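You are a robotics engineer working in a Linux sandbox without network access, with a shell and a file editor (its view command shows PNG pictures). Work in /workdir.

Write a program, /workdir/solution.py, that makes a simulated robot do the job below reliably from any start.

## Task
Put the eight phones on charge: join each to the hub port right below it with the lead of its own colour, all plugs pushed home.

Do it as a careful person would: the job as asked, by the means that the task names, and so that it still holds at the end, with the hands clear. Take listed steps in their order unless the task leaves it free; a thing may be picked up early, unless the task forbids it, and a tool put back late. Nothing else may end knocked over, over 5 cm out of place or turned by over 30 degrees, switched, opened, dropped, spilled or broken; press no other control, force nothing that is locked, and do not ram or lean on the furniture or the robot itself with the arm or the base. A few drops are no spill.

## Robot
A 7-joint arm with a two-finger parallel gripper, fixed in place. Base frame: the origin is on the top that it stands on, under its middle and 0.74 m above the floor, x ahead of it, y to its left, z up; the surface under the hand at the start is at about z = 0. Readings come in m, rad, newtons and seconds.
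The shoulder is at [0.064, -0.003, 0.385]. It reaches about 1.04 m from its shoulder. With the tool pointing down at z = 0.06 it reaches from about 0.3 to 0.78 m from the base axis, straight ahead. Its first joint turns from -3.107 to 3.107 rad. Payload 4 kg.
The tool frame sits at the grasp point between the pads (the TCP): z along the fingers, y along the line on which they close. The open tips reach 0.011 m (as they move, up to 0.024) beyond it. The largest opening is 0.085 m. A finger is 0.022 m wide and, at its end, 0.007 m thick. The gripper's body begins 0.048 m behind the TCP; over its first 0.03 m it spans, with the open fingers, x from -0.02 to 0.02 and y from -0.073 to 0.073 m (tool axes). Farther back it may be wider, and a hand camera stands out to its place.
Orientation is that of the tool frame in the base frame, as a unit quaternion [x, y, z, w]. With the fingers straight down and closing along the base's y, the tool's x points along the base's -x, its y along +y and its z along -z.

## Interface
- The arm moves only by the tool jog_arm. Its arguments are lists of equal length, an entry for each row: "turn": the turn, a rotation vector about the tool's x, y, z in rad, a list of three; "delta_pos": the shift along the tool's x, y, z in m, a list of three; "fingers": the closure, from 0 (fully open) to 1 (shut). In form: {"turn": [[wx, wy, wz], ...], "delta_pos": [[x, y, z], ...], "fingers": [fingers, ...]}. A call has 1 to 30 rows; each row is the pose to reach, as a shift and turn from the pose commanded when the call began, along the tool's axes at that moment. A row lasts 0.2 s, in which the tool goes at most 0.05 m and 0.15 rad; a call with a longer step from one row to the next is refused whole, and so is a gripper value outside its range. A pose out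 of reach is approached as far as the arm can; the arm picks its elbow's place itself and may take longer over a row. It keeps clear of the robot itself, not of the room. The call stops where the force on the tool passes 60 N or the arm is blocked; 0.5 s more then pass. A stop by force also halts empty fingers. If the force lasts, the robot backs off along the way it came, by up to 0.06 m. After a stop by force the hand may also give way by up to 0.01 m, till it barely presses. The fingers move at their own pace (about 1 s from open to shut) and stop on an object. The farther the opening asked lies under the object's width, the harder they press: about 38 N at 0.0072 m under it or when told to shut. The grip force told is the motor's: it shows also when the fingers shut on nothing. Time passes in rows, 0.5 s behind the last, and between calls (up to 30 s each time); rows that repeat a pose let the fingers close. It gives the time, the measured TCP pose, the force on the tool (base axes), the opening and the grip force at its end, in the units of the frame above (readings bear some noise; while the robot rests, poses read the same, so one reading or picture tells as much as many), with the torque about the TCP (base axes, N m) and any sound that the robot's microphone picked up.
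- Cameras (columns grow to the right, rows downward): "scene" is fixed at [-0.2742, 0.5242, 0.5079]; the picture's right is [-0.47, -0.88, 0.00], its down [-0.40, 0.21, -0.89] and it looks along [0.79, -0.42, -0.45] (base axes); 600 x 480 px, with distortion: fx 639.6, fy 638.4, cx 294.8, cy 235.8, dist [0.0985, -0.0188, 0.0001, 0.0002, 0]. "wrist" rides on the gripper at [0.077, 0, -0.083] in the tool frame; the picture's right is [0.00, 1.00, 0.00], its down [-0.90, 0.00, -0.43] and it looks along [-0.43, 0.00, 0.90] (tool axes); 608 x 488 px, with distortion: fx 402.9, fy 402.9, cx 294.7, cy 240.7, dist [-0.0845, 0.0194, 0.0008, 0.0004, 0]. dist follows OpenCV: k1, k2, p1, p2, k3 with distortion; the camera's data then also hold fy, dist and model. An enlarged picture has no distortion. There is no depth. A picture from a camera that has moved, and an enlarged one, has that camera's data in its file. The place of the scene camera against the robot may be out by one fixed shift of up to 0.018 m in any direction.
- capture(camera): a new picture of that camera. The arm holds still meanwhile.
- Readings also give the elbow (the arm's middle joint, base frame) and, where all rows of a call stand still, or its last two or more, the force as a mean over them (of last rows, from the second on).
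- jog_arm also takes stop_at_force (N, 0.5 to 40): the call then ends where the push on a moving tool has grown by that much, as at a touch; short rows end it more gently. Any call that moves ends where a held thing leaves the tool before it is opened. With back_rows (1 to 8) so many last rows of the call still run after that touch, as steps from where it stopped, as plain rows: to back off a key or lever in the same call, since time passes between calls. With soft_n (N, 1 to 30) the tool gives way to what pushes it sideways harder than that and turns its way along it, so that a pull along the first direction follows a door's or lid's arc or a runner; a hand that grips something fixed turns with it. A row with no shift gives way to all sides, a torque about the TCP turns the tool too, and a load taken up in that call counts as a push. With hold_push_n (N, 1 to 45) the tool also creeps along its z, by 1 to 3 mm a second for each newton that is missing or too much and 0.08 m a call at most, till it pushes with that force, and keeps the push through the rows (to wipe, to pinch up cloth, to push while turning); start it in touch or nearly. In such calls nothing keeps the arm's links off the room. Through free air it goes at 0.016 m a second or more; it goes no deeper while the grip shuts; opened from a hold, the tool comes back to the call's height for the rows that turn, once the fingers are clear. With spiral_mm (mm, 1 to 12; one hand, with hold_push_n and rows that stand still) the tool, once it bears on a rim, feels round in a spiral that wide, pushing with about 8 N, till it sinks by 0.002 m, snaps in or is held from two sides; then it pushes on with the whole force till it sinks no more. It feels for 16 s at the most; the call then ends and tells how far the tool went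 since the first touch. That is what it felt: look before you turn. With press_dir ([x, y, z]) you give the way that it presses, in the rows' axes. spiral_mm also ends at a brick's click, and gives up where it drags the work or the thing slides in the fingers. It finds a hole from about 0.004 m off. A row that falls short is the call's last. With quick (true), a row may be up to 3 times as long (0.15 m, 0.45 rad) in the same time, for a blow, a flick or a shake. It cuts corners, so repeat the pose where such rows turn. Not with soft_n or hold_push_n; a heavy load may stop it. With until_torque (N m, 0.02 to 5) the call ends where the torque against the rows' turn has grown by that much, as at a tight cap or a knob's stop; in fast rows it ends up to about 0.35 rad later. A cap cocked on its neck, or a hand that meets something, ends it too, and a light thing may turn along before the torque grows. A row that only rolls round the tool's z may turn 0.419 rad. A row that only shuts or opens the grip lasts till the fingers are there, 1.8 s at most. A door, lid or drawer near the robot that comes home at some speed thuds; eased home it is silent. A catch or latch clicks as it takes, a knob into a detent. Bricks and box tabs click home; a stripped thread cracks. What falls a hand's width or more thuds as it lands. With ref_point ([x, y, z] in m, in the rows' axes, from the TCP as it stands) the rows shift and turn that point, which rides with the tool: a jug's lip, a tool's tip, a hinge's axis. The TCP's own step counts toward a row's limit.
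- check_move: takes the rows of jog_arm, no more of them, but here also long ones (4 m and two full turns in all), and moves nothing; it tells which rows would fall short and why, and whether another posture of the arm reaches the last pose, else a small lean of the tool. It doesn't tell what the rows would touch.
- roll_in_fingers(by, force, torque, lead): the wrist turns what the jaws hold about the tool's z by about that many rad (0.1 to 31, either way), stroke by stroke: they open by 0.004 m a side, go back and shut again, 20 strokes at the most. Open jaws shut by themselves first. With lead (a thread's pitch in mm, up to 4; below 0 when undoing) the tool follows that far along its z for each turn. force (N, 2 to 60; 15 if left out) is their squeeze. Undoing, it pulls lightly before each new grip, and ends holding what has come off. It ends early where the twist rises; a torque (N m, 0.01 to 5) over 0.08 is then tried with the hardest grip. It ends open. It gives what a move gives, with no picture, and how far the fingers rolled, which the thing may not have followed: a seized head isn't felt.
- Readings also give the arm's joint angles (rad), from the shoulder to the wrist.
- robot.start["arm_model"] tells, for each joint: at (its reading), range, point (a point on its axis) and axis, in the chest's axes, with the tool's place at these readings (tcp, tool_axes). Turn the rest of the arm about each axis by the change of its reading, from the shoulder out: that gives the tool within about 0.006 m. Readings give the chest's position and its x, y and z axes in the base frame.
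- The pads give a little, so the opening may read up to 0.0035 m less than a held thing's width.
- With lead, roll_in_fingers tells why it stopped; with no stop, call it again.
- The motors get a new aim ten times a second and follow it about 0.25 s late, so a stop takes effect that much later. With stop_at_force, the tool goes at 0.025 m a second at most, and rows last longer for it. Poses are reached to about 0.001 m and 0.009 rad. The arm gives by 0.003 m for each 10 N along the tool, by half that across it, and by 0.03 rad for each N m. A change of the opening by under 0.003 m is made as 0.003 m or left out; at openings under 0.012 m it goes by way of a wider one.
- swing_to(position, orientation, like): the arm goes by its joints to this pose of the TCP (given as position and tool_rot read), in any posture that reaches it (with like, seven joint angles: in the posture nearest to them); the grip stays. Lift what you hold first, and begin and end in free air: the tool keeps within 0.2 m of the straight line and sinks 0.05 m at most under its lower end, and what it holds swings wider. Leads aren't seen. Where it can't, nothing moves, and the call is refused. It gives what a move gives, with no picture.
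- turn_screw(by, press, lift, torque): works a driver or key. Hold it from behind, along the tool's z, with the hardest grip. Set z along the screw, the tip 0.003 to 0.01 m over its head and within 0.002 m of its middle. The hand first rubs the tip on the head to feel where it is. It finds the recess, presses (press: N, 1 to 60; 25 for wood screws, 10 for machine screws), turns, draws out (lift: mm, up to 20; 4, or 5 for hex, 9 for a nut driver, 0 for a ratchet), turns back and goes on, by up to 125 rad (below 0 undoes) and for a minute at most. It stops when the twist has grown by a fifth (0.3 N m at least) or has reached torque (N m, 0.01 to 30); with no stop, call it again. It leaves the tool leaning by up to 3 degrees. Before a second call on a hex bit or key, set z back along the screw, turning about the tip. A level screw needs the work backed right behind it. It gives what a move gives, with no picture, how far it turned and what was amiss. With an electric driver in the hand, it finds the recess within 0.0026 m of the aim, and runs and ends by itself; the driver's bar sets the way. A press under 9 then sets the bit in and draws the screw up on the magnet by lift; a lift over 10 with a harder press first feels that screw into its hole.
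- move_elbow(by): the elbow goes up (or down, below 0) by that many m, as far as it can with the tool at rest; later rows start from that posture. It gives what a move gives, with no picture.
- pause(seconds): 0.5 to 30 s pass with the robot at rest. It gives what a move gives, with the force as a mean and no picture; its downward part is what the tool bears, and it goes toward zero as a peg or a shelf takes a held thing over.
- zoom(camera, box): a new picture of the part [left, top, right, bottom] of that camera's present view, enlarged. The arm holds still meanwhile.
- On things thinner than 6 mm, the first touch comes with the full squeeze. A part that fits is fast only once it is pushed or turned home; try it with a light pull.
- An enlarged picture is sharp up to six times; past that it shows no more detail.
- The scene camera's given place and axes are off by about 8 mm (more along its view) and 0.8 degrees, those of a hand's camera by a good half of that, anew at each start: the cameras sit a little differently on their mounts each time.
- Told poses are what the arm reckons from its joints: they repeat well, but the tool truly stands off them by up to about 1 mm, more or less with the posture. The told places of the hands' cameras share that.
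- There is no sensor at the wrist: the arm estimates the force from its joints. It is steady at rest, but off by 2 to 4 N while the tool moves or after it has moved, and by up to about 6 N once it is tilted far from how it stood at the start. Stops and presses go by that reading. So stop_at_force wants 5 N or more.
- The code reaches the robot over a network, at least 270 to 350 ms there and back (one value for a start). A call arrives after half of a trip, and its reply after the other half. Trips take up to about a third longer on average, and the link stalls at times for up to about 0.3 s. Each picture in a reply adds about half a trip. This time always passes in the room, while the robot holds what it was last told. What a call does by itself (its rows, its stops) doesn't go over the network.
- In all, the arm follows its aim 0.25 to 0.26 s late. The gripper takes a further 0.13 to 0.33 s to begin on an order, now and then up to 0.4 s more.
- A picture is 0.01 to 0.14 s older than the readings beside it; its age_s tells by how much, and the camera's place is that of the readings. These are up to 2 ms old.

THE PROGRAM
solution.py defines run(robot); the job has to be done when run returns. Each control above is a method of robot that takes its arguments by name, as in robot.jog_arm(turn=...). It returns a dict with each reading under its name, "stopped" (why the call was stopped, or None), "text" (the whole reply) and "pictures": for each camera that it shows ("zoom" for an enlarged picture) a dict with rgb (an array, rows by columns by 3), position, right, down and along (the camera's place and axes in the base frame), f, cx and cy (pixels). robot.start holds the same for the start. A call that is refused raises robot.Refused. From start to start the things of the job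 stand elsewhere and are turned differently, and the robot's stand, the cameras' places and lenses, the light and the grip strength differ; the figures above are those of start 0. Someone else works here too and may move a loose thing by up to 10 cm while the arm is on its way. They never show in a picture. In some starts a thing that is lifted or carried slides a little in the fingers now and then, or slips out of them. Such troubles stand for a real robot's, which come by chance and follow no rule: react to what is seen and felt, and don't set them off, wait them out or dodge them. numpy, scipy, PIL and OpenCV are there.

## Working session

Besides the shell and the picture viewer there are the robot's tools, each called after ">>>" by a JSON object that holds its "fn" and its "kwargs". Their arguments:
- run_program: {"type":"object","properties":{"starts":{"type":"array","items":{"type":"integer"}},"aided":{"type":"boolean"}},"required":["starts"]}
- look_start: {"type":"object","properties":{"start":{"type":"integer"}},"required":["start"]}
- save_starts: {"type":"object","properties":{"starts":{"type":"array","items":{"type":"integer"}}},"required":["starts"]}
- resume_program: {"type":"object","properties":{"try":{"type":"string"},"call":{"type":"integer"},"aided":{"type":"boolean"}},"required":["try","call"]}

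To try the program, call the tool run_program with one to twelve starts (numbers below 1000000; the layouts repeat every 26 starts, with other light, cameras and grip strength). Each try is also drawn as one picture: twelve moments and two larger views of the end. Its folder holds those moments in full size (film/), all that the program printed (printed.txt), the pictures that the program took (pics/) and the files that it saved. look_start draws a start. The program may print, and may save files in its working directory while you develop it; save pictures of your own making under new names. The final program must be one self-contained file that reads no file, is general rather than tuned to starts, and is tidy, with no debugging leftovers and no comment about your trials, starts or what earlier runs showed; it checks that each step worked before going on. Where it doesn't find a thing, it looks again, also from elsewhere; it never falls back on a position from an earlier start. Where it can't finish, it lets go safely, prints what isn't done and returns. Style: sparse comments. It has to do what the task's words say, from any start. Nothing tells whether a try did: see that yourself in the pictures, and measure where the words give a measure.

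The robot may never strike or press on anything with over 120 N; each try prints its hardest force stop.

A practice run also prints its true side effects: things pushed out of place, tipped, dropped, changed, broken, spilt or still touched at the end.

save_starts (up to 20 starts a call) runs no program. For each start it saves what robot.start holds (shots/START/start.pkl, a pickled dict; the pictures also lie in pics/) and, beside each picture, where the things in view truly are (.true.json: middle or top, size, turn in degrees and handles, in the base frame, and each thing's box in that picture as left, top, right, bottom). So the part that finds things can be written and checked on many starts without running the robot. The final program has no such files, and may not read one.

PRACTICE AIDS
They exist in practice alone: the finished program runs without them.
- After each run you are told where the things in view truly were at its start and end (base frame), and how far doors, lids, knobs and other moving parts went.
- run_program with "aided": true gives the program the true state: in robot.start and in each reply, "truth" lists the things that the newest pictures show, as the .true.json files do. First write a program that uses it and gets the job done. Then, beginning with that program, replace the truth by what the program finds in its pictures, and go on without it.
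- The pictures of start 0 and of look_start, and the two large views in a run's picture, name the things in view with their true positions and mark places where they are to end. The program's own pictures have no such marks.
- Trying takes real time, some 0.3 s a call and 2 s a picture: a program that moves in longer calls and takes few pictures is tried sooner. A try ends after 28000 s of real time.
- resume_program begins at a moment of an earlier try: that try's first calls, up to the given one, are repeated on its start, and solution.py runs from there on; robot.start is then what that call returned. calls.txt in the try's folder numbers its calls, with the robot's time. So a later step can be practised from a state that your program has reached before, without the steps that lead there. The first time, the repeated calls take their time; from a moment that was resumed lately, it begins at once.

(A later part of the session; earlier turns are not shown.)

```bash
cd /workdir && cat src/c_leads.py
```

```text
# Finding plugs and cables

Kind = namedtuple('Kind', 'name width height nose nose_width nose_height opening')
WIDE = Kind('wide', 0.016, 0.008, 0.0085, 0.012, 0.0045, HUB_OPENING)
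SMALL = Kind('small', 0.012, 0.007, 0.006, 0.0082, 0.003, PHONE_OPENING)
CORD = Kind('cable', 0.004, 0.004, 0.0, 0.0, 0.0, None)
Plug = namedtuple('Plug', 'kind centre yaw pitch colour score', defaults=(0.0, 0.0, None, 0.0))
Lead = namedtuple('Lead', 'plugs cable points radii shown support')
BODY = 0.0215
CABLE = 0.216
CABLE_STEP = 0.004


def heading(yaw):
    return np.stack([-np.sin(yaw), np.cos(yaw), np.zeros_like(yaw)], -1)


def tail(plug):
    return plug.centre - (BODY / 2 + 0.006) * heading(plug.yaw)


def mouth(plug):
    return plug.centre + BODY / 2 * heading(plug.yaw)


def floor_at(point):
    return HUB_TOP if point[1] > 0 else 0.0


def best_of(plugs):
    return max(plugs.values(), key=lambda plug: plug.score)


def shade_distance(image, colour, darkest, lightest):
    """Distance of each pixel from the colour, seen in any light between two factors."""
    factor = np.clip((image * colour).sum(-1) / ((colour * colour).sum(-1) + 1), darkest, lightest)
    return np.linalg.norm(image - factor[..., None] * colour, axis=-1)


class Palette:
    """The phones' colours, each in every strength of light and sheen."""

    def __init__(self, colours):
        colours = self.colours = np.array(colours) * [0.96, 1.0, 1.08]
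        light = colours[colours.min(1).argmax()]
        self.table = np.zeros((PORTS, 64, 64, 64), np.float32)
        gain, sheen = np.mgrid[0.8:3.0:150j, 0:1:40j].reshape(2, -1, 1)
        for k, colour in enumerate(colours):
            shades = np.minimum(gain * colour + sheen * np.minimum(0.3 * gain, 0.6) * light, 255)
            shades = shades[shades.min(1) < 256 * (colour.min() / light.min()) ** 0.25]
            elsewhere = np.ones((64, 64, 64), bool)
            elsewhere[tuple((shades // 4).astype(int).T)] = False
            self.table[k] = 4 * ndimage.distance_transform_edt(elsewhere)

    def gap(self, image, k=slice(None)):
        red, green, blue = np.moveaxis(np.asarray(image).astype(int) // 4, -1, 0)
        return self.table[k, red, green, blue]

    def top_gaps(self, colour):
        """The gaps for a plug's top, which gets more light than the phones' sides."""
        return self.gap(colour) + 0.5 * np.maximum(1.2 * np.linalg.norm(self.colours, axis=1) - np.linalg.norm(colour), 0)

    def likeness(self, image, k, ground):
        """Near 1 where a pixel has the k-th colour rather than that of the ground."""
        unmixed = np.clip(image + 0.3 * (image - ground), 0, 255)
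        gap = np.minimum(self.gap(image, k), self.gap(unmixed, k) + 2) + 4
        contrast = shade_distance(image, ground, 0.55, 1.1)
        return contrast ** 3 / (contrast ** 3 + (1.5 * gap) ** 3 + 20 ** 3) / (1 + (gap / 30) ** 4)


def plug_templates(kind, yaws, lean, offsets):
    """Weights for the top's own colour and for that colour in shade, at each yaw.

    The offsets lie in the plane of the plug's top; lean is how far its foot appears shifted.
    """
    cos, sin = np.cos(yaws, dtype=np.float32)[:, None], np.sin(yaws, dtype=np.float32)[:, None]
    u, v = (cos * offsets[0] + sin * offsets[1]), (cos * offsets[1] - sin * offsets[0])
    du, dv = (cos * float(lean[0]) + sin * float(lean[1])) / 2, (cos * float(lean[1]) - sin * float(lean[0])) / 2
    half, end = kind.width / 2, BODY / 2
    off_top = np.maximum(np.abs(u) - half, np.abs(v) - end)
    across, along = np.abs(u - du), v - dv
    off_body = np.maximum(across - half - np.abs(du), np.abs(along) - end - np.abs(dv))
    off_nose = np.maximum(across - kind.nose_width / 2, np.abs(along - end - kind.nose / 2) - kind.nose / 2)
    off_tail = np.maximum(across - 0.002, np.abs(along + end + 0.007) - 0.007)

    def within(distance):
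        return np.clip(0.5 - distance / 0.001, 0, 1)

    def share(weight):
        return weight / (weight.sum(1, keepdims=True) + 1e-6)

    nose = within(off_nose + 0.0005) * within(0.0005 - off_top)
    tail = within(off_tail + 0.0005) * within(-off_body)
    around = (within(np.minimum(off_body - 0.003, off_tail - 0.005)) * within(-off_body)
              * within(0.001 - off_nose) * within(0.0015 - off_tail))
    beyond = within(np.maximum(across - 0.003, np.abs(along - end - kind.nose - 0.003) - 0.002))
    return (0.45 * share(within(off_top)) - 0.2 * share(nose),
            0.35 * share(within(off_body)) + 0.2 * share(tail) - 0.8 * share(around) - 0.1 * share(beyond))


def fit_plugs(view, palette, seed, floor):
    """The best fit of each kind of plug to the patch of even colour at the seed."""
    res, half, reach = 0.001, 28, 7
    yaws = np.arange(-np.pi, np.pi, np.pi / 24)
    size, top = 2 * (half + reach) + 1, np.array([seed[0], seed[1], floor + 0.0075])
    patch = view.sample(grid(top - (half + reach) * res * (X + Y), res * X, res * Y, size, size))
    core = slice(half + reach - 2, half + reach + 3)
    colour = np.median(patch[core, core], (0, 1))
    ground = np.median(patch[::2, ::2], (0, 1))
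    gaps = palette.top_gaps(colour)
    if gaps.min() > 25:
        return {}
    shaded = palette.likeness(patch, gaps.argmin(), ground)
    own = shaded / (1 + (shade_distance(patch, colour, 0.88, 1.12) / (12 + 0.06 * colour.max())) ** 4)
    if shaded[core, core].mean() < 0.35:
        return {}
    windows = [np.lib.stride_tricks.sliding_window_view(layer, (2 * half + 1,) * 2)
               .reshape((2 * reach + 1) ** 2, -1).astype(np.float32) for layer in (own, shaded)]
    offsets = (np.indices((2 * half + 1,) * 2).reshape(2, -1)[::-1] - half).astype(np.float32) * res
    sight = top - view.origin
    fits = {}
    for kind in (WIDE, SMALL):
        weights = plug_templates(kind, yaws, sight * kind.height / sight[2], offsets)
        score = (windows[0] @ weights[0].T + windows[1] @ weights[1].T) / shaded[core, core].mean()
        place, turn = np.unravel_index(score.argmax(), score.shape)
        shift = (np.array(divmod(place, 2 * reach + 1)) - reach)[::-1] * res
        centre = np.append(top[:2] + shift, floor + kind.height / 2)
        plug = fit_outline(view, Plug(kind, centre, float(yaws[turn]), colour=colour))
        fits[kind] = plug._replace(score=(plug.score + float(score.max())) / 2)
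    return fits


def plug_edges(kind, eye):
    """Points on a plug's outline as seen from the eye, and their outward directions; plug axes."""
    half, end, top = kind.width / 2 - 0.0003, BODY / 2, kind.height / 2
    nose, tip, thin = kind.nose_width / 2, end + kind.nose, kind.height / 4
    edges = [([1.5e-3 - half, end, top if eye[1] < end else thin], X, kind.width - 0.003, Y, 6),
             ([1.5e-3 - nose, tip, thin if eye[1] < tip else -thin], X, kind.nose_width - 0.003, Y, 4)]
    for side in (-1, 1):
        level = 1 if side * eye[0] < half else -1
        edges += [([side * half, 0.002 - end, level * top], Y, BODY - 0.004, side * X, 8),
                  ([side * nose, end + 0.003, level * thin], Y, kind.nose - 0.0045, side * X, 3),
                  ([side * 0.0038, 0.0008 - end, top if eye[1] > -end else -top], side * X, half - 0.005, -Y, 2),
                  ([side * 0.002, -end - 0.009, 0], Y, 0.004, side * X, 2)]
    return np.array([[start + t * along, outward] for start, along, length, outward, count in edges
                     for t in np.linspace(0, length, count)]).transpose(1, 0, 2)


def edge_profiles(view, points, outward, steps):
    """How sharply the colour changes along each outward line, against the sharpest change nearby."""
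    lines = view.sample(points[:, None] + steps[:, None] * outward[:, None])
    slope = np.linalg.norm(ndimage.gaussian_filter1d(lines, 2, axis=1, order=1, mode='nearest'), axis=2)
    return slope / (ndimage.maximum_filter1d(slope, 17, axis=1) + 1.5)


def fit_outline(view, plug):
    """Move a plug in its own plane until its outline lies on the picture's edges."""
    steps = np.linspace(-0.006, 0.006, 49)
    for reach, swing in ((0.003, 0.15), (0.001, 0.04)):
        axes = turn_z(plug.yaw)
        points, outward = plug_edges(plug.kind, (view.origin - plug.centre) @ axes)
        profiles = edge_profiles(view, plug.centre + points @ axes.T, outward @ axes.T, steps)
        moves = np.mgrid[-1:1:13j, -1:1:13j, -1:1:11j].reshape(3, -1).T * [reach, reach, swing]
        shifts = moves @ [outward[:, 0], outward[:, 1], np.cross(points, outward)[:, 2]]
        where = np.stack(np.broadcast_arrays((shifts - steps[0]) / 0.00025, np.arange(len(points))), -1)
        score = read(profiles, where).mean(1)
        move = moves[score.argmax()]
        plug = plug._replace(centre=plug.centre + axes[:, :2] @ move[:2], yaw=float(wrap(plug.yaw + move[2])))
    return plug._replace(score=float(score.max()))


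class TableMap:
    """The table or the hub from above, pieced together from the views with least glare and slant."""

    RES = 0.001

    def __init__(self, views, palette, low=(-0.16, -0.5), high=(0.64, 0.0)):
        self.views, self.palette, self.low = views, palette, np.array(low)
        self.floor = floor_at(self.low + high)
        columns, rows = np.round((np.array(high) - low) / self.RES).astype(int)
        coarse = grid([*(self.low + 1.5 * self.RES), self.floor + 0.003], 4 * self.RES * X, 4 * self.RES * Y,
                      columns // 4, rows // 4)
        size = (4 * (columns // 4), 4 * (rows // 4))
        self.rgb = np.zeros((size[1], size[0], 3), np.float32)
        self.ground = self.rgb.copy()
        self.source = np.full(size[::-1], -1)
        least = np.full(size[::-1], 50.0)
        for i, view in enumerate(views):
            rgb = read(view.rgb, cv2.resize(view.project(coarse), size))
            small = cv2.resize(rgb, coarse.shape[1::-1], interpolation=cv2.INTER_AREA)
            ground = cv2.medianBlur(small.astype(np.uint8), 15).astype(np.float32)
            clear = view.clear(coarse).astype(np.uint8)
            sight = coarse - view.origin
            slant = np.linalg.norm(sight, axis=-1) ** 2 / view.origin[2]
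            glare = np.log(cv2.GaussianBlur(small.min(2), (0, 0), 4, sigmaY=2.5) + 20)
            border = np.maximum(1 - cv2.distanceTransform(clear, cv2.DIST_L2, 3) / 7, 0)
            cost = cv2.resize(np.log(slant) + 3 * glare + 2 * border + 100 * (1.0 - clear), size)
            better = cost < least
            least[better], self.source[better] = cost[better], i
            self.rgb[better], self.ground[better] = rgb[better], cv2.resize(ground, size)[better]
        self.seen = self.source >= 0
        red = self.ground[..., 0]
        self.wood = (red > self.ground.max(2) - 3) & (red > 0.45 * np.median(red[self.seen]))
        self.off_wood = ndimage.distance_transform_edt(~self.wood).astype(np.float32) * self.RES

    def pixels(self, points):
        return (np.asarray(points)[..., :2] - self.low) / self.RES

    def candidates(self):
        mean = cv2.blur(self.rgb, (8, 8))
        spread = np.sqrt(np.maximum(cv2.blur(self.rgb ** 2, (8, 8)) - mean ** 2, 0).sum(2))
        contrast = shade_distance(mean, self.ground, 0.7, 1.15)
        strength = cv2.GaussianBlur(contrast / (spread + 6), (0, 0), 1.5) * self.seen
        seeds = np.argwhere((strength == cv2.dilate(strength, np.ones((11, 11)))) & (strength > 0.9)
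                            & (contrast > 15))
        fits = [fit_plugs(self.views[self.source[row, column]], self.palette,
                          self.low + self.RES * np.array([column, row]), self.floor)
                for row, column in sorted(seeds, key=lambda seed: -strength[tuple(seed)])[:120]]
        found = []
        for fit in sorted(filter(None, fits), key=lambda fit: -best_of(fit).score):
            if all(np.linalg.norm(best_of(fit).centre - best_of(other).centre) > 0.011 for other in found):
                found.append(fit)
        return found

    def leads(self, colours):
        """The plugs and the cable of each of these colours, as far as they show."""
        fits = self.candidates()
        slots = [(k, kind) for k in range(PORTS) for kind in (WIDE, SMALL)]
        merit = np.zeros((len(slots), len(fits) + len(slots)))
        bare = np.float32(self.off_wood < 0.015)
        for j, fit in enumerate(fits):
            gaps = self.palette.top_gaps(fit[WIDE].colour)
            least = 0.72 - 0.2 * read(bare, self.pixels([fit[WIDE].centre]))[0]
            merit[:, j] = [fit[kind].score - least - 0.005 * gaps[k] - 0.015 * (gaps[k] - gaps.min())
                           for k, kind in slots]
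        chosen = {slots[i]: fits[j][slots[i][1]]
                  for i, j in zip(*linear_sum_assignment(merit, maximize=True)) if merit[i, j] > 0}
        leads = {}
        for k in colours:
            likeness = cv2.GaussianBlur(self.palette.likeness(self.rgb, k, self.ground), (0, 0), 1.0)
            likeness *= 0.25 + 0.75 * bare
            plugs = [plug for (j, _), plug in chosen.items() if j == k]
            traces = [self.trace(likeness, plugs)] if plugs else []
            if not traces or len(traces[0].plugs) < 2:
                merits = merit[2 * k:2 * k + 2, :len(fits)].max(0)
                ends = [best_of(fits[j]) for j in np.argsort(-merits)[:4] if merits[j] > -0.3]
                traces += [self.trace(likeness, [end._replace(yaw=wrap(end.yaw + turn))])
                           for end in ends for turn in (0, np.pi)]
            lead = max(traces, key=lambda trace: trace.support, default=None)
            if lead and (len(lead.plugs) == 2 or lead.support > 0.2):
                leads[k] = lead
        return leads

    def overlap(self, plug):
        """How far a finger beside the plug would come down among the other things on the table."""
        fingers = plug.centre + np.outer([-1, 1], (plug.kind.width / 2 + 0.011) * heading(plug.yaw + np.pi / 2))
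        return read(self.off_wood, self.pixels(np.minimum(fingers, [np.inf, -0.04, 0]))).max()

    def trace(self, likeness, plugs):
        """Follow the cable from the better plug; a doubtful plug that it does not reach is dropped."""
        ridges = cv2.morphologyEx(likeness, cv2.MORPH_TOPHAT, np.ones((9, 9)))
        ridges[[0, -1]] = ridges[:, [0, -1]] = 0
        first, *others = sorted(plugs, key=lambda plug: -plug.score)
        turns = np.linspace(-0.42, 0.42, 13)
        paths = (tail(first) + np.outer(np.linspace(-0.002, 0.002, 5), heading(first.yaw + np.pi / 2)))[:, None]
        yaw, gain = np.full(5, first.yaw + np.pi), np.zeros(5)

        def overshoot(points, left):
            return sum(np.clip(np.linalg.norm(points - tail(other), axis=-1) - left, 0, 0.03) for other in others)

        for left in np.arange(CABLE - CABLE_STEP, -1e-6, -CABLE_STEP):
            yaws = yaw[:, None] + turns
            ahead = paths[:, -1:] + CABLE_STEP * heading(yaws)
            gains = (gain[:, None] + read(ridges, self.pixels(ahead)) - 2.5 * turns ** 2).ravel()
            ahead = ahead.reshape(-1, 3)
            order = np.argsort(120 * overshoot(ahead, left) - gains)[:2500]
            cells = np.round(ahead[order] / 0.002) @ [1e6, 1e3, 0] + np.round(yaws.ravel()[order] / 0.2)
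            keep = order[np.sort(np.unique(cells, return_index=True)[1])[:500]]
            paths = np.concatenate([paths[keep // len(turns)], ahead[keep, None]], 1)
            yaw, gain = yaws.ravel()[keep], gains[keep]
        cable = paths[np.argmax(gain - 400 * overshoot(paths[:, -1], 0))]
        plugs = [first] + [plug for plug in others if plug.score > 0.66 or overshoot(cable[-1], 0) < 0.02]
        cable = cable if first.kind is WIDE else cable[::-1]
        bodies = [plug.centre + np.outer(np.arange(-3, 5) * 0.004, heading(plug.yaw)) for plug in plugs]
        points = np.vstack([cable] + bodies)
        radii = np.repeat([0.002] + [plug.kind.width / 2 for plug in plugs], [len(cable)] + [8] * len(plugs))
        shown = read(likeness, self.pixels(points))
        shown /= np.median(shown[:len(cable)]) + 0.05
        shown[len(cable):].reshape(-1, 8)[:, -2:] = 1
        support = np.sqrt(read(ridges, self.pixels(cable))).mean() ** 2
        return Lead({plug.kind: plug for plug in plugs}, cable, points[:, :2], radii, np.minimum(shown, 1), support)


def find_plug(view, palette, k, kind, near, radius):
    """The plug of the k-th colour and of that kind that lies near a place, or None."""
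    found = []
    for fit in TableMap([view], palette, near[:2] - radius - 0.04, near[:2] + radius + 0.04).candidates():
        plug, gaps = fit[kind], palette.top_gaps(fit[kind].colour)
        distance = np.linalg.norm((plug.centre - near)[:2])
        on_floor = plug.centre[1] > 0 if floor_at(near) else plug.centre[1] < -0.012
        if distance < radius and on_floor and gaps[k] < gaps.min() + 6 and plug.score > 0.56:
            found.append(plug._replace(score=2 * plug.score - best_of(fit).score - distance / 2))
    return max(found, key=lambda plug: plug.score, default=None)


def find_shift(view, palette, k, lead):
    """How far a cable now lies from its trace, or None if it is no longer about there."""
    points = lead.cable[view.clear(lead.cable) & (lead.shown[:len(lead.cable)] > 0.4)] * [1, 1, 0] + 0.002 * Z
    if len(points) < 10:
        return None
    shifts = grid([-0.006, -0.006, 0], 0.001 * X, 0.001 * Y, 13, 13).reshape(-1, 3)
    colours = view.sample(points + shifts[:, None])
    score = palette.likeness(colours, k, np.median(colours, (0, 1))).mean(1)
    note('shift', score.max(), np.median(score))
    return shifts[score.argmax()] if score.max() > np.median(score) + 0.15 else None


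# Measuring a plug in enlarged pictures

def plug_axes(plug):
    return Rotation.from_euler('ZX', [plug.yaw, -plug.pitch]).as_matrix()


def silhouette(kind, eye):
    """Points on a plug's silhouette, their outward directions, and which are not on the metal nose."""
    edges = [([0, -BODY / 2 - back, 0], Y, side * X, 0.0024, True)
             for side in (-1, 1) for back in (0.004, 0.0055, 0.007)]
    for middle, size, radius, painted in (
            (np.zeros(3), [kind.width, BODY, kind.height], 0.0012, True),
            ((BODY + kind.nose) / 2 * Y, [kind.nose_width, kind.nose, kind.nose_height], 0.0, False)):
        half = np.array(size) / 2
        for signs in np.array(list(np.ndindex(3, 3, 3))) - 1:
            if np.abs(signs).sum() == 2 and (signs * (eye - middle) > half).sum() == 1:
                along = 1.0 - np.abs(signs)
                reach = half @ along - 0.001
                edges += [(middle + signs * (half - radius) + t * along, along, signs, radius, painted)
                          for t in np.linspace(-reach, reach, int(reach / 0.0009) + 1)]
    points, along, side, radius, painted = map(np.array, zip(*edges))
    outward = np.cross(along, eye - points)
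    outward *= np.sign((outward * side).sum(1))[:, None] / np.linalg.norm(outward, axis=1)[:, None]
    behind_boot = (np.abs(points[:, 1] + BODY / 2) < 0.002) & (np.abs(points[:, 0]) < 0.004)
    behind_body = np.abs(points[:, 1] - BODY / 2 - 0.0012) < 0.0015
    shown = ~(behind_boot | behind_body)
    return (points + radius[:, None] * outward)[shown], outward[shown], painted[shown]


class Closeup:
    """An enlarged view, for matching the silhouette of a plug of the k-th colour."""

    def __init__(self, view, palette, k):
        rgb = cv2.GaussianBlur(view.rgb.astype(np.float32), (0, 0), 1.2)
        likeness = palette.likeness(rgb, k, np.median(rgb[::8, ::8], (0, 1)))
        self.view, self.layers = view, np.dstack([np.sqrt(rgb), likeness]).astype(np.float32)

    def match(self, kind, centres, axes, blur, with_nose=True):
        """A score for each of many poses that lie close together."""
        view = self.view
        points, outward, painted = silhouette(kind, (view.origin - centres[0]) @ axes[0])
        at = view.project(centres[:, None] + points @ axes.transpose(0, 2, 1))
        step = view.project(centres[0] + (points + blur * outward) @ axes[0].T) - at[0]
        change = read(self.layers, at - step) - read(self.layers, at + step)
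        edge = np.linalg.norm(change[..., :3], axis=2)
        return (edge / (edge + 0.8) + 0.5 * painted * change[..., 3])[:, painted | with_nose].mean(1)


def fit_pose(closeups, plug):
    """Fit the place and attitude of a plug that lies loose, by ever narrower sampling."""
    random, kind, floor = np.random.default_rng(0), plug.kind, floor_at(plug.centre)
    feet = np.array([[0, -BODY / 2, -kind.height / 2], [0, BODY / 2, -kind.height / 2],
                     [0, BODY / 2 + kind.nose, -kind.nose_height / 2]])
    centre, attitude = plug.centre + 0.0005 * Z, plug_axes(plug._replace(pitch=0.08))
    spread = np.diag([0.0015, 0.003, 0.0012, 0.13, 0.06, 0.08])
    for blur in (0.0015, 0.0012, 0.001, 0.0007, 0.0005, 0.0004, 0.0003, 0.0003):
        moves = np.vstack([np.zeros(6), random.standard_normal((round(blur * 1.5e6), 6)) @ spread])
        centres = centre + moves[:, :3] @ attitude.T
        axes = attitude @ Rotation.from_rotvec(moves[:, 3:]).as_matrix()
        score = np.mean([closeup.match(kind, centres, axes, blur) for closeup in closeups], 0)
        lowest = centres[:, 2] + (axes[:, 2] @ feet.T).min(1) - floor
        best = moves[np.argsort(score - 40 * np.minimum(np.abs(lowest), 0.002))[-len(moves) // 16:]]
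        move, spread = best.mean(0), 1.15 * np.linalg.cholesky(np.cov(best.T)).T
        centre, attitude = centre + attitude @ move[:3], attitude @ Rotation.from_rotvec(move[3:]).as_matrix()
    yaw, lift, _ = Rotation.from_matrix(attitude).as_euler('ZXY')
    centre[2] = max(centre[2] - 0.001, floor - (feet @ attitude[2]).min())
    return plug._replace(centre=centre, yaw=float(yaw), pitch=-float(lift), score=float(score.max()))


def standoff(closeup, seated):
    """How far a plug stands out from its seat in a port, or None if the port is empty."""
    shifts = np.mgrid[-0.002:0.002:17j, 0.002:-0.009:45j, 0:0:1j].reshape(3, -1).T
    score = closeup.match(seated.kind, seated.centre + shifts, np.eye(3)[None], 0.0004, with_nose=False)
    gaping = find_port(closeup.view, mouth(seated), seated.kind.opening, 0.003) is not None
    note('standoff', seated.kind.name, round(float(score.max()), 2), round(float(np.median(score)), 2), shifts[score.argmax()] * 1000, gaping)
    return None if gaping or score.max() < (0.62 if seated.kind is WIDE else 0.53) else -shifts[score.argmax(), 1]
```

```bash
cd /workdir && cat src/d_hand.py
```

```text
# Taking, laying down and plugging in

SLACK = 0.007
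TILTS = np.arange(-0.5, 0.66, 0.05)
TURNS = sorted(np.arange(-6, 7) * 0.05, key=abs)
LAY_PATH = np.array([[0.015, -0.01, 0.22], [0.015, -0.01, 0.16], [0.015, -0.04, 0.14],
                     [0.015, -0.12, 0.07], [0.015, -0.1, 0.02], [0.0, 0.0, 0.0]])


def seat(kind, port):
    return Plug(kind, port - BODY / 2 * Y)


def grip_point(plug, tilt):
    """Where the TCP stands when the very tips of the pads hold the plug by its sides."""
    tip = [0, 0.011 * max(np.sin(tilt), 0) - 0.0083, 0.001 + FINGER_HALF * abs(np.sin(tilt)) - plug.kind.height / 2]
    return plug.centre + plug_axes(plug) @ (tip - TIP_SHUT * tool_axes(0, tilt)[:, 2])


def obstacles(plugged):
    """Points on the hub, on the rack and round the plugs in their ports, with what lies under them."""
    section = [(-0.001, 0.01), (-0.001, 0.056), (0.0, 0.049), (0.053, 0.049), (0.053, 0.1), (0.12, 0.11)]
    points = [grid([-0.045, y, z], 0.01 * X, 0, 56, 1)[0] for start, end in zip(section, section[1:])
              for y, z in np.linspace(start, end, 8)]
    for plug in plugged:
        corner = plug.centre + [-plug.kind.width / 2 - 0.002, -0.024, 0.005]
        points += [grid(corner + side * (plug.kind.width + 0.004) * X, 0.008 * Y, -0.009 * Z, 5, 4).reshape(-1, 3)
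                   for side in (0, 1)]
    return np.vstack(points)


def collides(plug, tilt, points):
    """Whether the hand or its camera would touch any of the points while it grips the plug."""
    x, y, z = ((points - grip_point(plug, tilt)) @ tool_axes(plug.yaw, tilt - plug.pitch)).T
    jaw = (plug.kind.width + SLACK) / 2
    levels = [-0.08, -0.048, -0.025, -0.012, 0.004, 0.024]
    depth = np.interp(z, levels, [0.035, 0.02, 0.015, 0.012, 0.011, 0.011], right=0)
    width = np.interp(z, levels, [0.068, 0.06, jaw + 0.036, jaw + 0.018, jaw + 0.012, jaw + 0.008])
    camera = (z < -0.06) & (np.abs(x - 0.05) < 0.05) & (np.abs(y) < 0.045)
    return bool((camera | ((np.abs(x) < depth) & (np.abs(y) < width))).any())


class Hand:
    def __init__(self, arm, palette):
        self.arm, self.palette = arm, palette
        self.held, self.tilt, self.offset = None, 0.0, np.zeros(3)
        self.obstacles = obstacles([])

    def strain(self, plug, tilt):
        return self.arm.stretch(grip_point(plug, tilt), tool_axes(plug.yaw, tilt - plug.pitch))

    def can_hold(self, plug, tilt):
        return self.strain(plug, tilt) < 0.015 and not collides(plug, tilt, self.obstacles)

    def best_tilt(self, *plugs):
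        """The most comfortable tilt at which the hand can hold every one of these, or None."""
        def discomfort(tilt):
            return abs(tilt - 0.15) + 12 * sum(max(self.strain(plug, tilt) + 0.025, 0) for plug in plugs)

        return next((tilt for tilt in sorted(TILTS, key=discomfort)
                     if all(self.can_hold(plug, tilt) for plug in plugs)), None)

    def within_grasp(self, plug, goal):
        """The plug, turned as little as the arm's reach demands of the closing pads; or None."""
        turned = (plug._replace(yaw=plug.yaw + turn) for turn in TURNS)
        return next((plug for plug in turned if self.best_tilt(plug, goal) is not None), None)

    def tilt_for(self, *plugs):
        tilt = self.best_tilt(*plugs)
        if tilt is None:
            raise Setback('the hand cannot get at it')
        return tilt

    def pose(self, centre, yaw=0.0):
        """The tool's pose that puts the held thing there, level."""
        return centre - tool_axes(yaw, self.tilt) @ self.offset, self.arm.wound(yaw, centre), self.tilt

    def rise(self, height, **options):
        arm = self.arm
        if arm.aim[2] < height - 0.005:
            arm.travel((np.append(arm.aim[:2], height), arm.yaw, arm.tilt), **options)

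    def go(self, spot, yaw, tilt):
        """Move the empty hand, high above everything if it has far to go."""
        arm = self.arm
        if np.linalg.norm((arm.aim - spot)[:2]) > 0.12 or abs(arm.yaw - yaw) > 0.6:
            self.rise(0.15)
            arm.travel((np.append(spot[:2], max(spot[2], 0.15)), yaw, tilt), (spot, yaw, tilt))
        else:
            arm.travel((spot, yaw, tilt))

    def hover(self, plug, tilt):
        """Stand over a plug, so that the camera sees it from behind."""
        yaw = self.arm.wound(plug.yaw, plug.centre)
        self.go(plug.centre + 0.115 * Z + (0.018 - 0.07 * tilt) * heading(yaw), yaw, tilt)

    def take(self, k, plug, goal):
        """Measure a loose plug from beside and behind, and grip it as its goal requires."""
        arm = self.arm
        arm.set_opening(0.05)
        yaw = arm.wound(plug.yaw, plug.centre)
        spots = [plug.centre + 0.135 * Z + side * heading(yaw + np.pi / 2) for side in (-0.1, 0.1)]
        self.go(min(spots, key=lambda s: max(arm.stretch(s, tool_axes(yaw, 0.15)), -0.02) + 0.01 * s[1]), yaw, 0.15)
        seen = find_plug(arm.look(), self.palette, k, plug.kind, plug.centre, 0.015) or plug
        closeups = [Closeup(arm.zoom(seen.centre), self.palette, k)]
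        note('side', seen is not plug)
        plug = max((fit_pose(closeups, guess._replace(yaw=guess.yaw + turn))
                    for guess in (seen, plug) for turn in (0, np.pi)), key=lambda fit: fit.score)
        note('side', plug.score)
        if plug.score < 0.68:
            raise Setback('the plug is no longer there')
        target = self.within_grasp(plug, goal) or plug
        self.hover(target, self.tilt_for(target, goal))
        closeups.append(Closeup(arm.zoom(plug.centre), self.palette, k))
        plug = fit_pose(closeups, plug)
        note('close', k, plug.kind.name, plug.centre - k * PITCH * X, 'yaw %.0f pitch %.0f score %.2f' % (np.degrees(plug.yaw), np.degrees(plug.pitch), plug.score), check(arm, k, plug))
        if plug.score < 0.74:
            raise Setback('the plug does not show clearly')
        target = self.within_grasp(plug, goal) or plug
        note('turn', target.yaw - plug.yaw)
        turn = abs(target.yaw - plug.yaw)
        if self.grip(target, self.tilt_for(target, goal), 0.008 * turn * heading(target.yaw), 0.015 * turn) > 0.002:
            raise Setback('a finger has landed on something')
        return target

    def take_cord(self, k, cord, lead):
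        tilt = self.tilt_for(cord)
        self.arm.set_opening(0.05)
        self.hover(cord, tilt)
        shift = find_shift(self.arm.look(), self.palette, k, lead)
        if shift is None:
            raise Setback('the lead is no longer there')
        self.grip(cord._replace(centre=cord.centre + shift), tilt)

    def take_from_port(self, plug):
        """Grip a plug that is in its port, far enough back to leave room for a cable in front."""
        tilt = self.tilt_for(plug)
        self.arm.set_opening(0.05)
        self.hover(plug, tilt)
        self.grip(plug, tilt, -0.003 * Y - 0.004 * Z)

    def grip(self, plug, tilt, shift=0.0, wider=0.0):
        """Close the fingers on a plug or cable. Returns how far the hand was deflected."""
        arm = self.arm
        point, attitude = grip_point(plug, tilt) + shift, (arm.wound(plug.yaw, plug.centre), tilt - plug.pitch)
        arm.set_opening(max(plug.kind.width + SLACK + wider, 0.013))
        arm.travel((point + 0.06 * Z, *attitude), (point + 0.018 * Z, *attitude), step=0.02)
        arm.travel((point, *attitude), step=0.005, stop_at_force=12)
        if np.linalg.norm(arm.position - point) > 0.003:
            raise Setback('the hand did not get there')
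        arm.set_opening(0)
        arm.move(arm.aim, hold=3, loaded=True)
        note('grip', plug.kind.name, arm.width, 'tilt %.2f strain %.3f' % (tilt, self.strain(plug, tilt)), arm.force, (arm.position - point) * 1000, np.round(arm.reading['joint angles'], 1))
        if plug.kind is not CORD and abs(arm.width - plug.kind.width) > 0.0015:
            raise Setback('the plug is not square in the fingers')
        self.held, self.tilt = plug.kind, arm.tilt + plug.pitch
        self.offset = (plug.centre - arm.position) @ arm.axes * [1, 0, 1]
        return np.linalg.norm(arm.position - point)

    def open_slightly(self):
        arm = self.arm
        arm.set_opening(max(arm.width + SLACK, 0.013))
        arm.move(arm.aim, hold=3, loaded=True)
        arm.resync()

    def release(self):
        arm, self.held = self.arm, None
        self.open_slightly()
        arm.move(np.append(arm.aim[:2], max(arm.aim[2] + 0.04, 0.13)), step=0.02)

    def set_down(self):
        arm = self.arm
        tips = TIP_SHUT * np.cos(self.tilt) + FINGER_HALF * abs(np.sin(self.tilt))
        floor = floor_at(arm.position + arm.axes @ self.offset)
        height = floor + max(self.pose(self.held.height / 2 * Z)[0][2], tips) + 0.001
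        arm.move(np.append(arm.aim[:2], height), step=0.006, stop_at_force=8, loaded=True)
        self.release()

    def let_go(self, spot=None):
        """Put down whatever is still held; a plug goes to the spot if that is near."""
        arm = self.arm
        if self.held is None or arm.width < 0.0005 or 'left the tool' in (arm.reading['stopped'] or ''):
            return self.release()
        if spot and self.held is not CORD and np.linalg.norm((arm.aim - spot.origin)[:2]) < 0.17:
            there, yaw, tilt = self.pose(spot.origin + 0.02 * Z, spot.yaw)
            back = np.array([arm.aim[0], min(arm.aim[1] - 0.015, there[1] + 0.03), max(arm.aim[2], there[2] - 0.01)])
            arm.follow([(back, arm.aim_axes), (there, tool_axes(yaw, tilt))], step=0.01, stop_at_force=20, loaded=True)
        self.set_down()

    def pull_out(self):
        """Draw the held plug just clear of its port, and away from the neighbour's loop."""
        arm = self.arm
        out = arm.position - (self.held.nose + 0.008) * Y
        arm.travel((out, 0.0, self.tilt), (out + 0.015 * X, 0.0, self.tilt), step=0.005, stop_at_force=25)

    def carry(self, centre, yaw):
        """Bring a hanging lead to a place, keeping well back from the hub on the way."""
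        arm = self.arm
        goal, yaw, tilt = self.pose(centre, yaw)
        back = [np.array([x, min(y, -0.13), z]) for x, y, z in (arm.aim, goal)]
        arm.travel((back[0], arm.yaw, tilt), (back[1], yaw, tilt), (goal, yaw, tilt), step=0.03)

    def lay_at_hub(self, goal):
        """Let the lead hang from its wide plug, then lay it down as a U on the way to the port."""
        first, *rest = goal.centre - 0.025 * Y + LAY_PATH
        self.rise(0.27, step=0.025)
        self.carry(first, 0.0)
        self.arm.travel(*map(self.pose, rest), step=0.015)

    def lift_to_port(self, plug, goal):
        """Bring a plug that lies nearby to the front of its port."""
        front = goal.centre - 0.028 * Y + 0.002 * Z
        x, y, z = plug.centre
        y = min(y - 0.005, front[1])
        self.arm.travel(self.pose([x, y, z + 0.025], plug.yaw),
                        self.pose([0.8 * x + 0.2 * front[0], y, front[2]], plug.yaw / 2), self.pose(front), step=0.015)

    def drag(self, cord, shift):
        self.arm.travel(*[self.pose(cord.centre + 0.008 * Z + share * shift, cord.yaw) for share in (0, 1)], step=0.015)
        self.set_down()

    def move_by_bend(self, spot):
        """Let a lead hang from its bend, and lay it down with the bend at the spot."""
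        yaw = spot.yaw + np.pi / 2
        self.rise(0.2, step=0.02)
        self.carry(spot.out([0, 0.12, 0.18]), yaw)
        path = ([0, 0.12, 0.14], [0, 0.08, 0.115], [0, 0.02, 0.06], [0, 0, 0.02])
        self.arm.travel(*[self.pose(spot.out(point), yaw) for point in path], step=0.015)
        self.set_down()

    def push(self, home, regrip=True):
        """Push the held plug straight at its port, ever harder; True if it went in."""
        arm, nose = self.arm, self.held.nose
        rest, snapped, short = arm.force, False, (home - arm.position)[1]
        for force in (5, 9, 13, 17, 21, 25, 28):
            aim = home - np.clip(short - 0.002, 0, nose - 0.002) * Y + arm.give(force * Y)
            if not arm.move(aim, step=0.003, hold=1, loaded=True):
                raise Setback(arm.reading['stopped'])
            snapped |= 'snap' in arm.reading['text']
            push, short = (rest - arm.force)[1], (home - arm.position)[1]
            note('  push', force, round(push, 1), round(short * 1000, 1), snapped, np.round((arm.position - home)[::2] * 1000, 1), np.round((rest - arm.force)[::2], 1))
            if (push > 10 and short > nose - 0.0016) or (push > 18 and short < -0.0005) or short < -0.004:
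                break
        arm.move(arm.position, step=0.004, hold=1, loaded=True)
        if snapped or 'snap' in arm.reading['text']:
            return True
        if short < 0.002 and regrip:
            if not self.holds_fast():
                raise Setback('the plug has shifted in the fingers')
            self.shift_grip(home - 0.0035 * Y - 0.003 * Z)
            self.push(home - 0.003 * Z, regrip=False)
        return short < 0.002

    def shift_grip(self, point):
        """Take a fresh hold of a plug that has stuck in its port and slid between the fingers."""
        arm = self.arm
        note('EV regrip')
        self.open_slightly()
        arm.travel((point, 0.0, self.tilt), step=0.004, hold=1)
        arm.set_opening(0)
        arm.move(arm.aim, hold=3, loaded=True)

    def holds_fast(self):
        """Whether the held plug withstands a light pull."""
        arm, start = self.arm, self.arm.position
        pull = arm.give(-6 * Y)
        arm.move(start + pull, step=0.003, hold=2, loaded=True)
        followed = (arm.position - start)[1] / pull[1]
        note('EV pull', followed)
        arm.move(start, step=0.003, hold=1, loaded=True)
        return followed < 0.6

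    def insert(self, goal):
        """Sight the port past the held plug and plug it in; after a miss, feel all round."""
        arm, nose = self.arm, self.held.nose
        home = self.pose(goal.centre)[0]
        aside = 0.5 * (arm.outlook().origin - arm.position)[0]
        arm.travel((home + [aside, -nose - 0.012, -0.004], 0.0, self.tilt), step=0.006, hold=1)
        port = find_port(arm.zoom(mouth(goal)), mouth(goal), goal.kind.opening, 0.004)
        note('sight', None if port is None else np.round((port - mouth(goal)) * 1000, 1), self.tilt)
        if port is not None:
            home += port - mouth(goal)
        else:
            # The last lead's loop may hang over the port: brush it aside.
            sweep = home - nose * Y + [[0, -0.03, 0], [0.028, -0.03, 0], [0.028, -0.004, 0], [-0.006, -0.004, 0]]
            arm.travel(*[(point, 0.0, self.tilt) for point in sweep], step=0.008)
        for offset in (0 * Z, Z, -Z, X, -X):
            front = home + 0.0025 * offset - (nose + 0.004) * Y
            for _ in range(2):
                arm.travel((front, 0.0, self.tilt), step=0.006, hold=1)
            note('before', check(arm, None, Plug(self.held, arm.position + arm.axes @ self.offset), look=True))
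            if self.push(home + 0.0025 * offset):
                return True
            arm.move(front, step=0.004, loaded=True)
        return False
```

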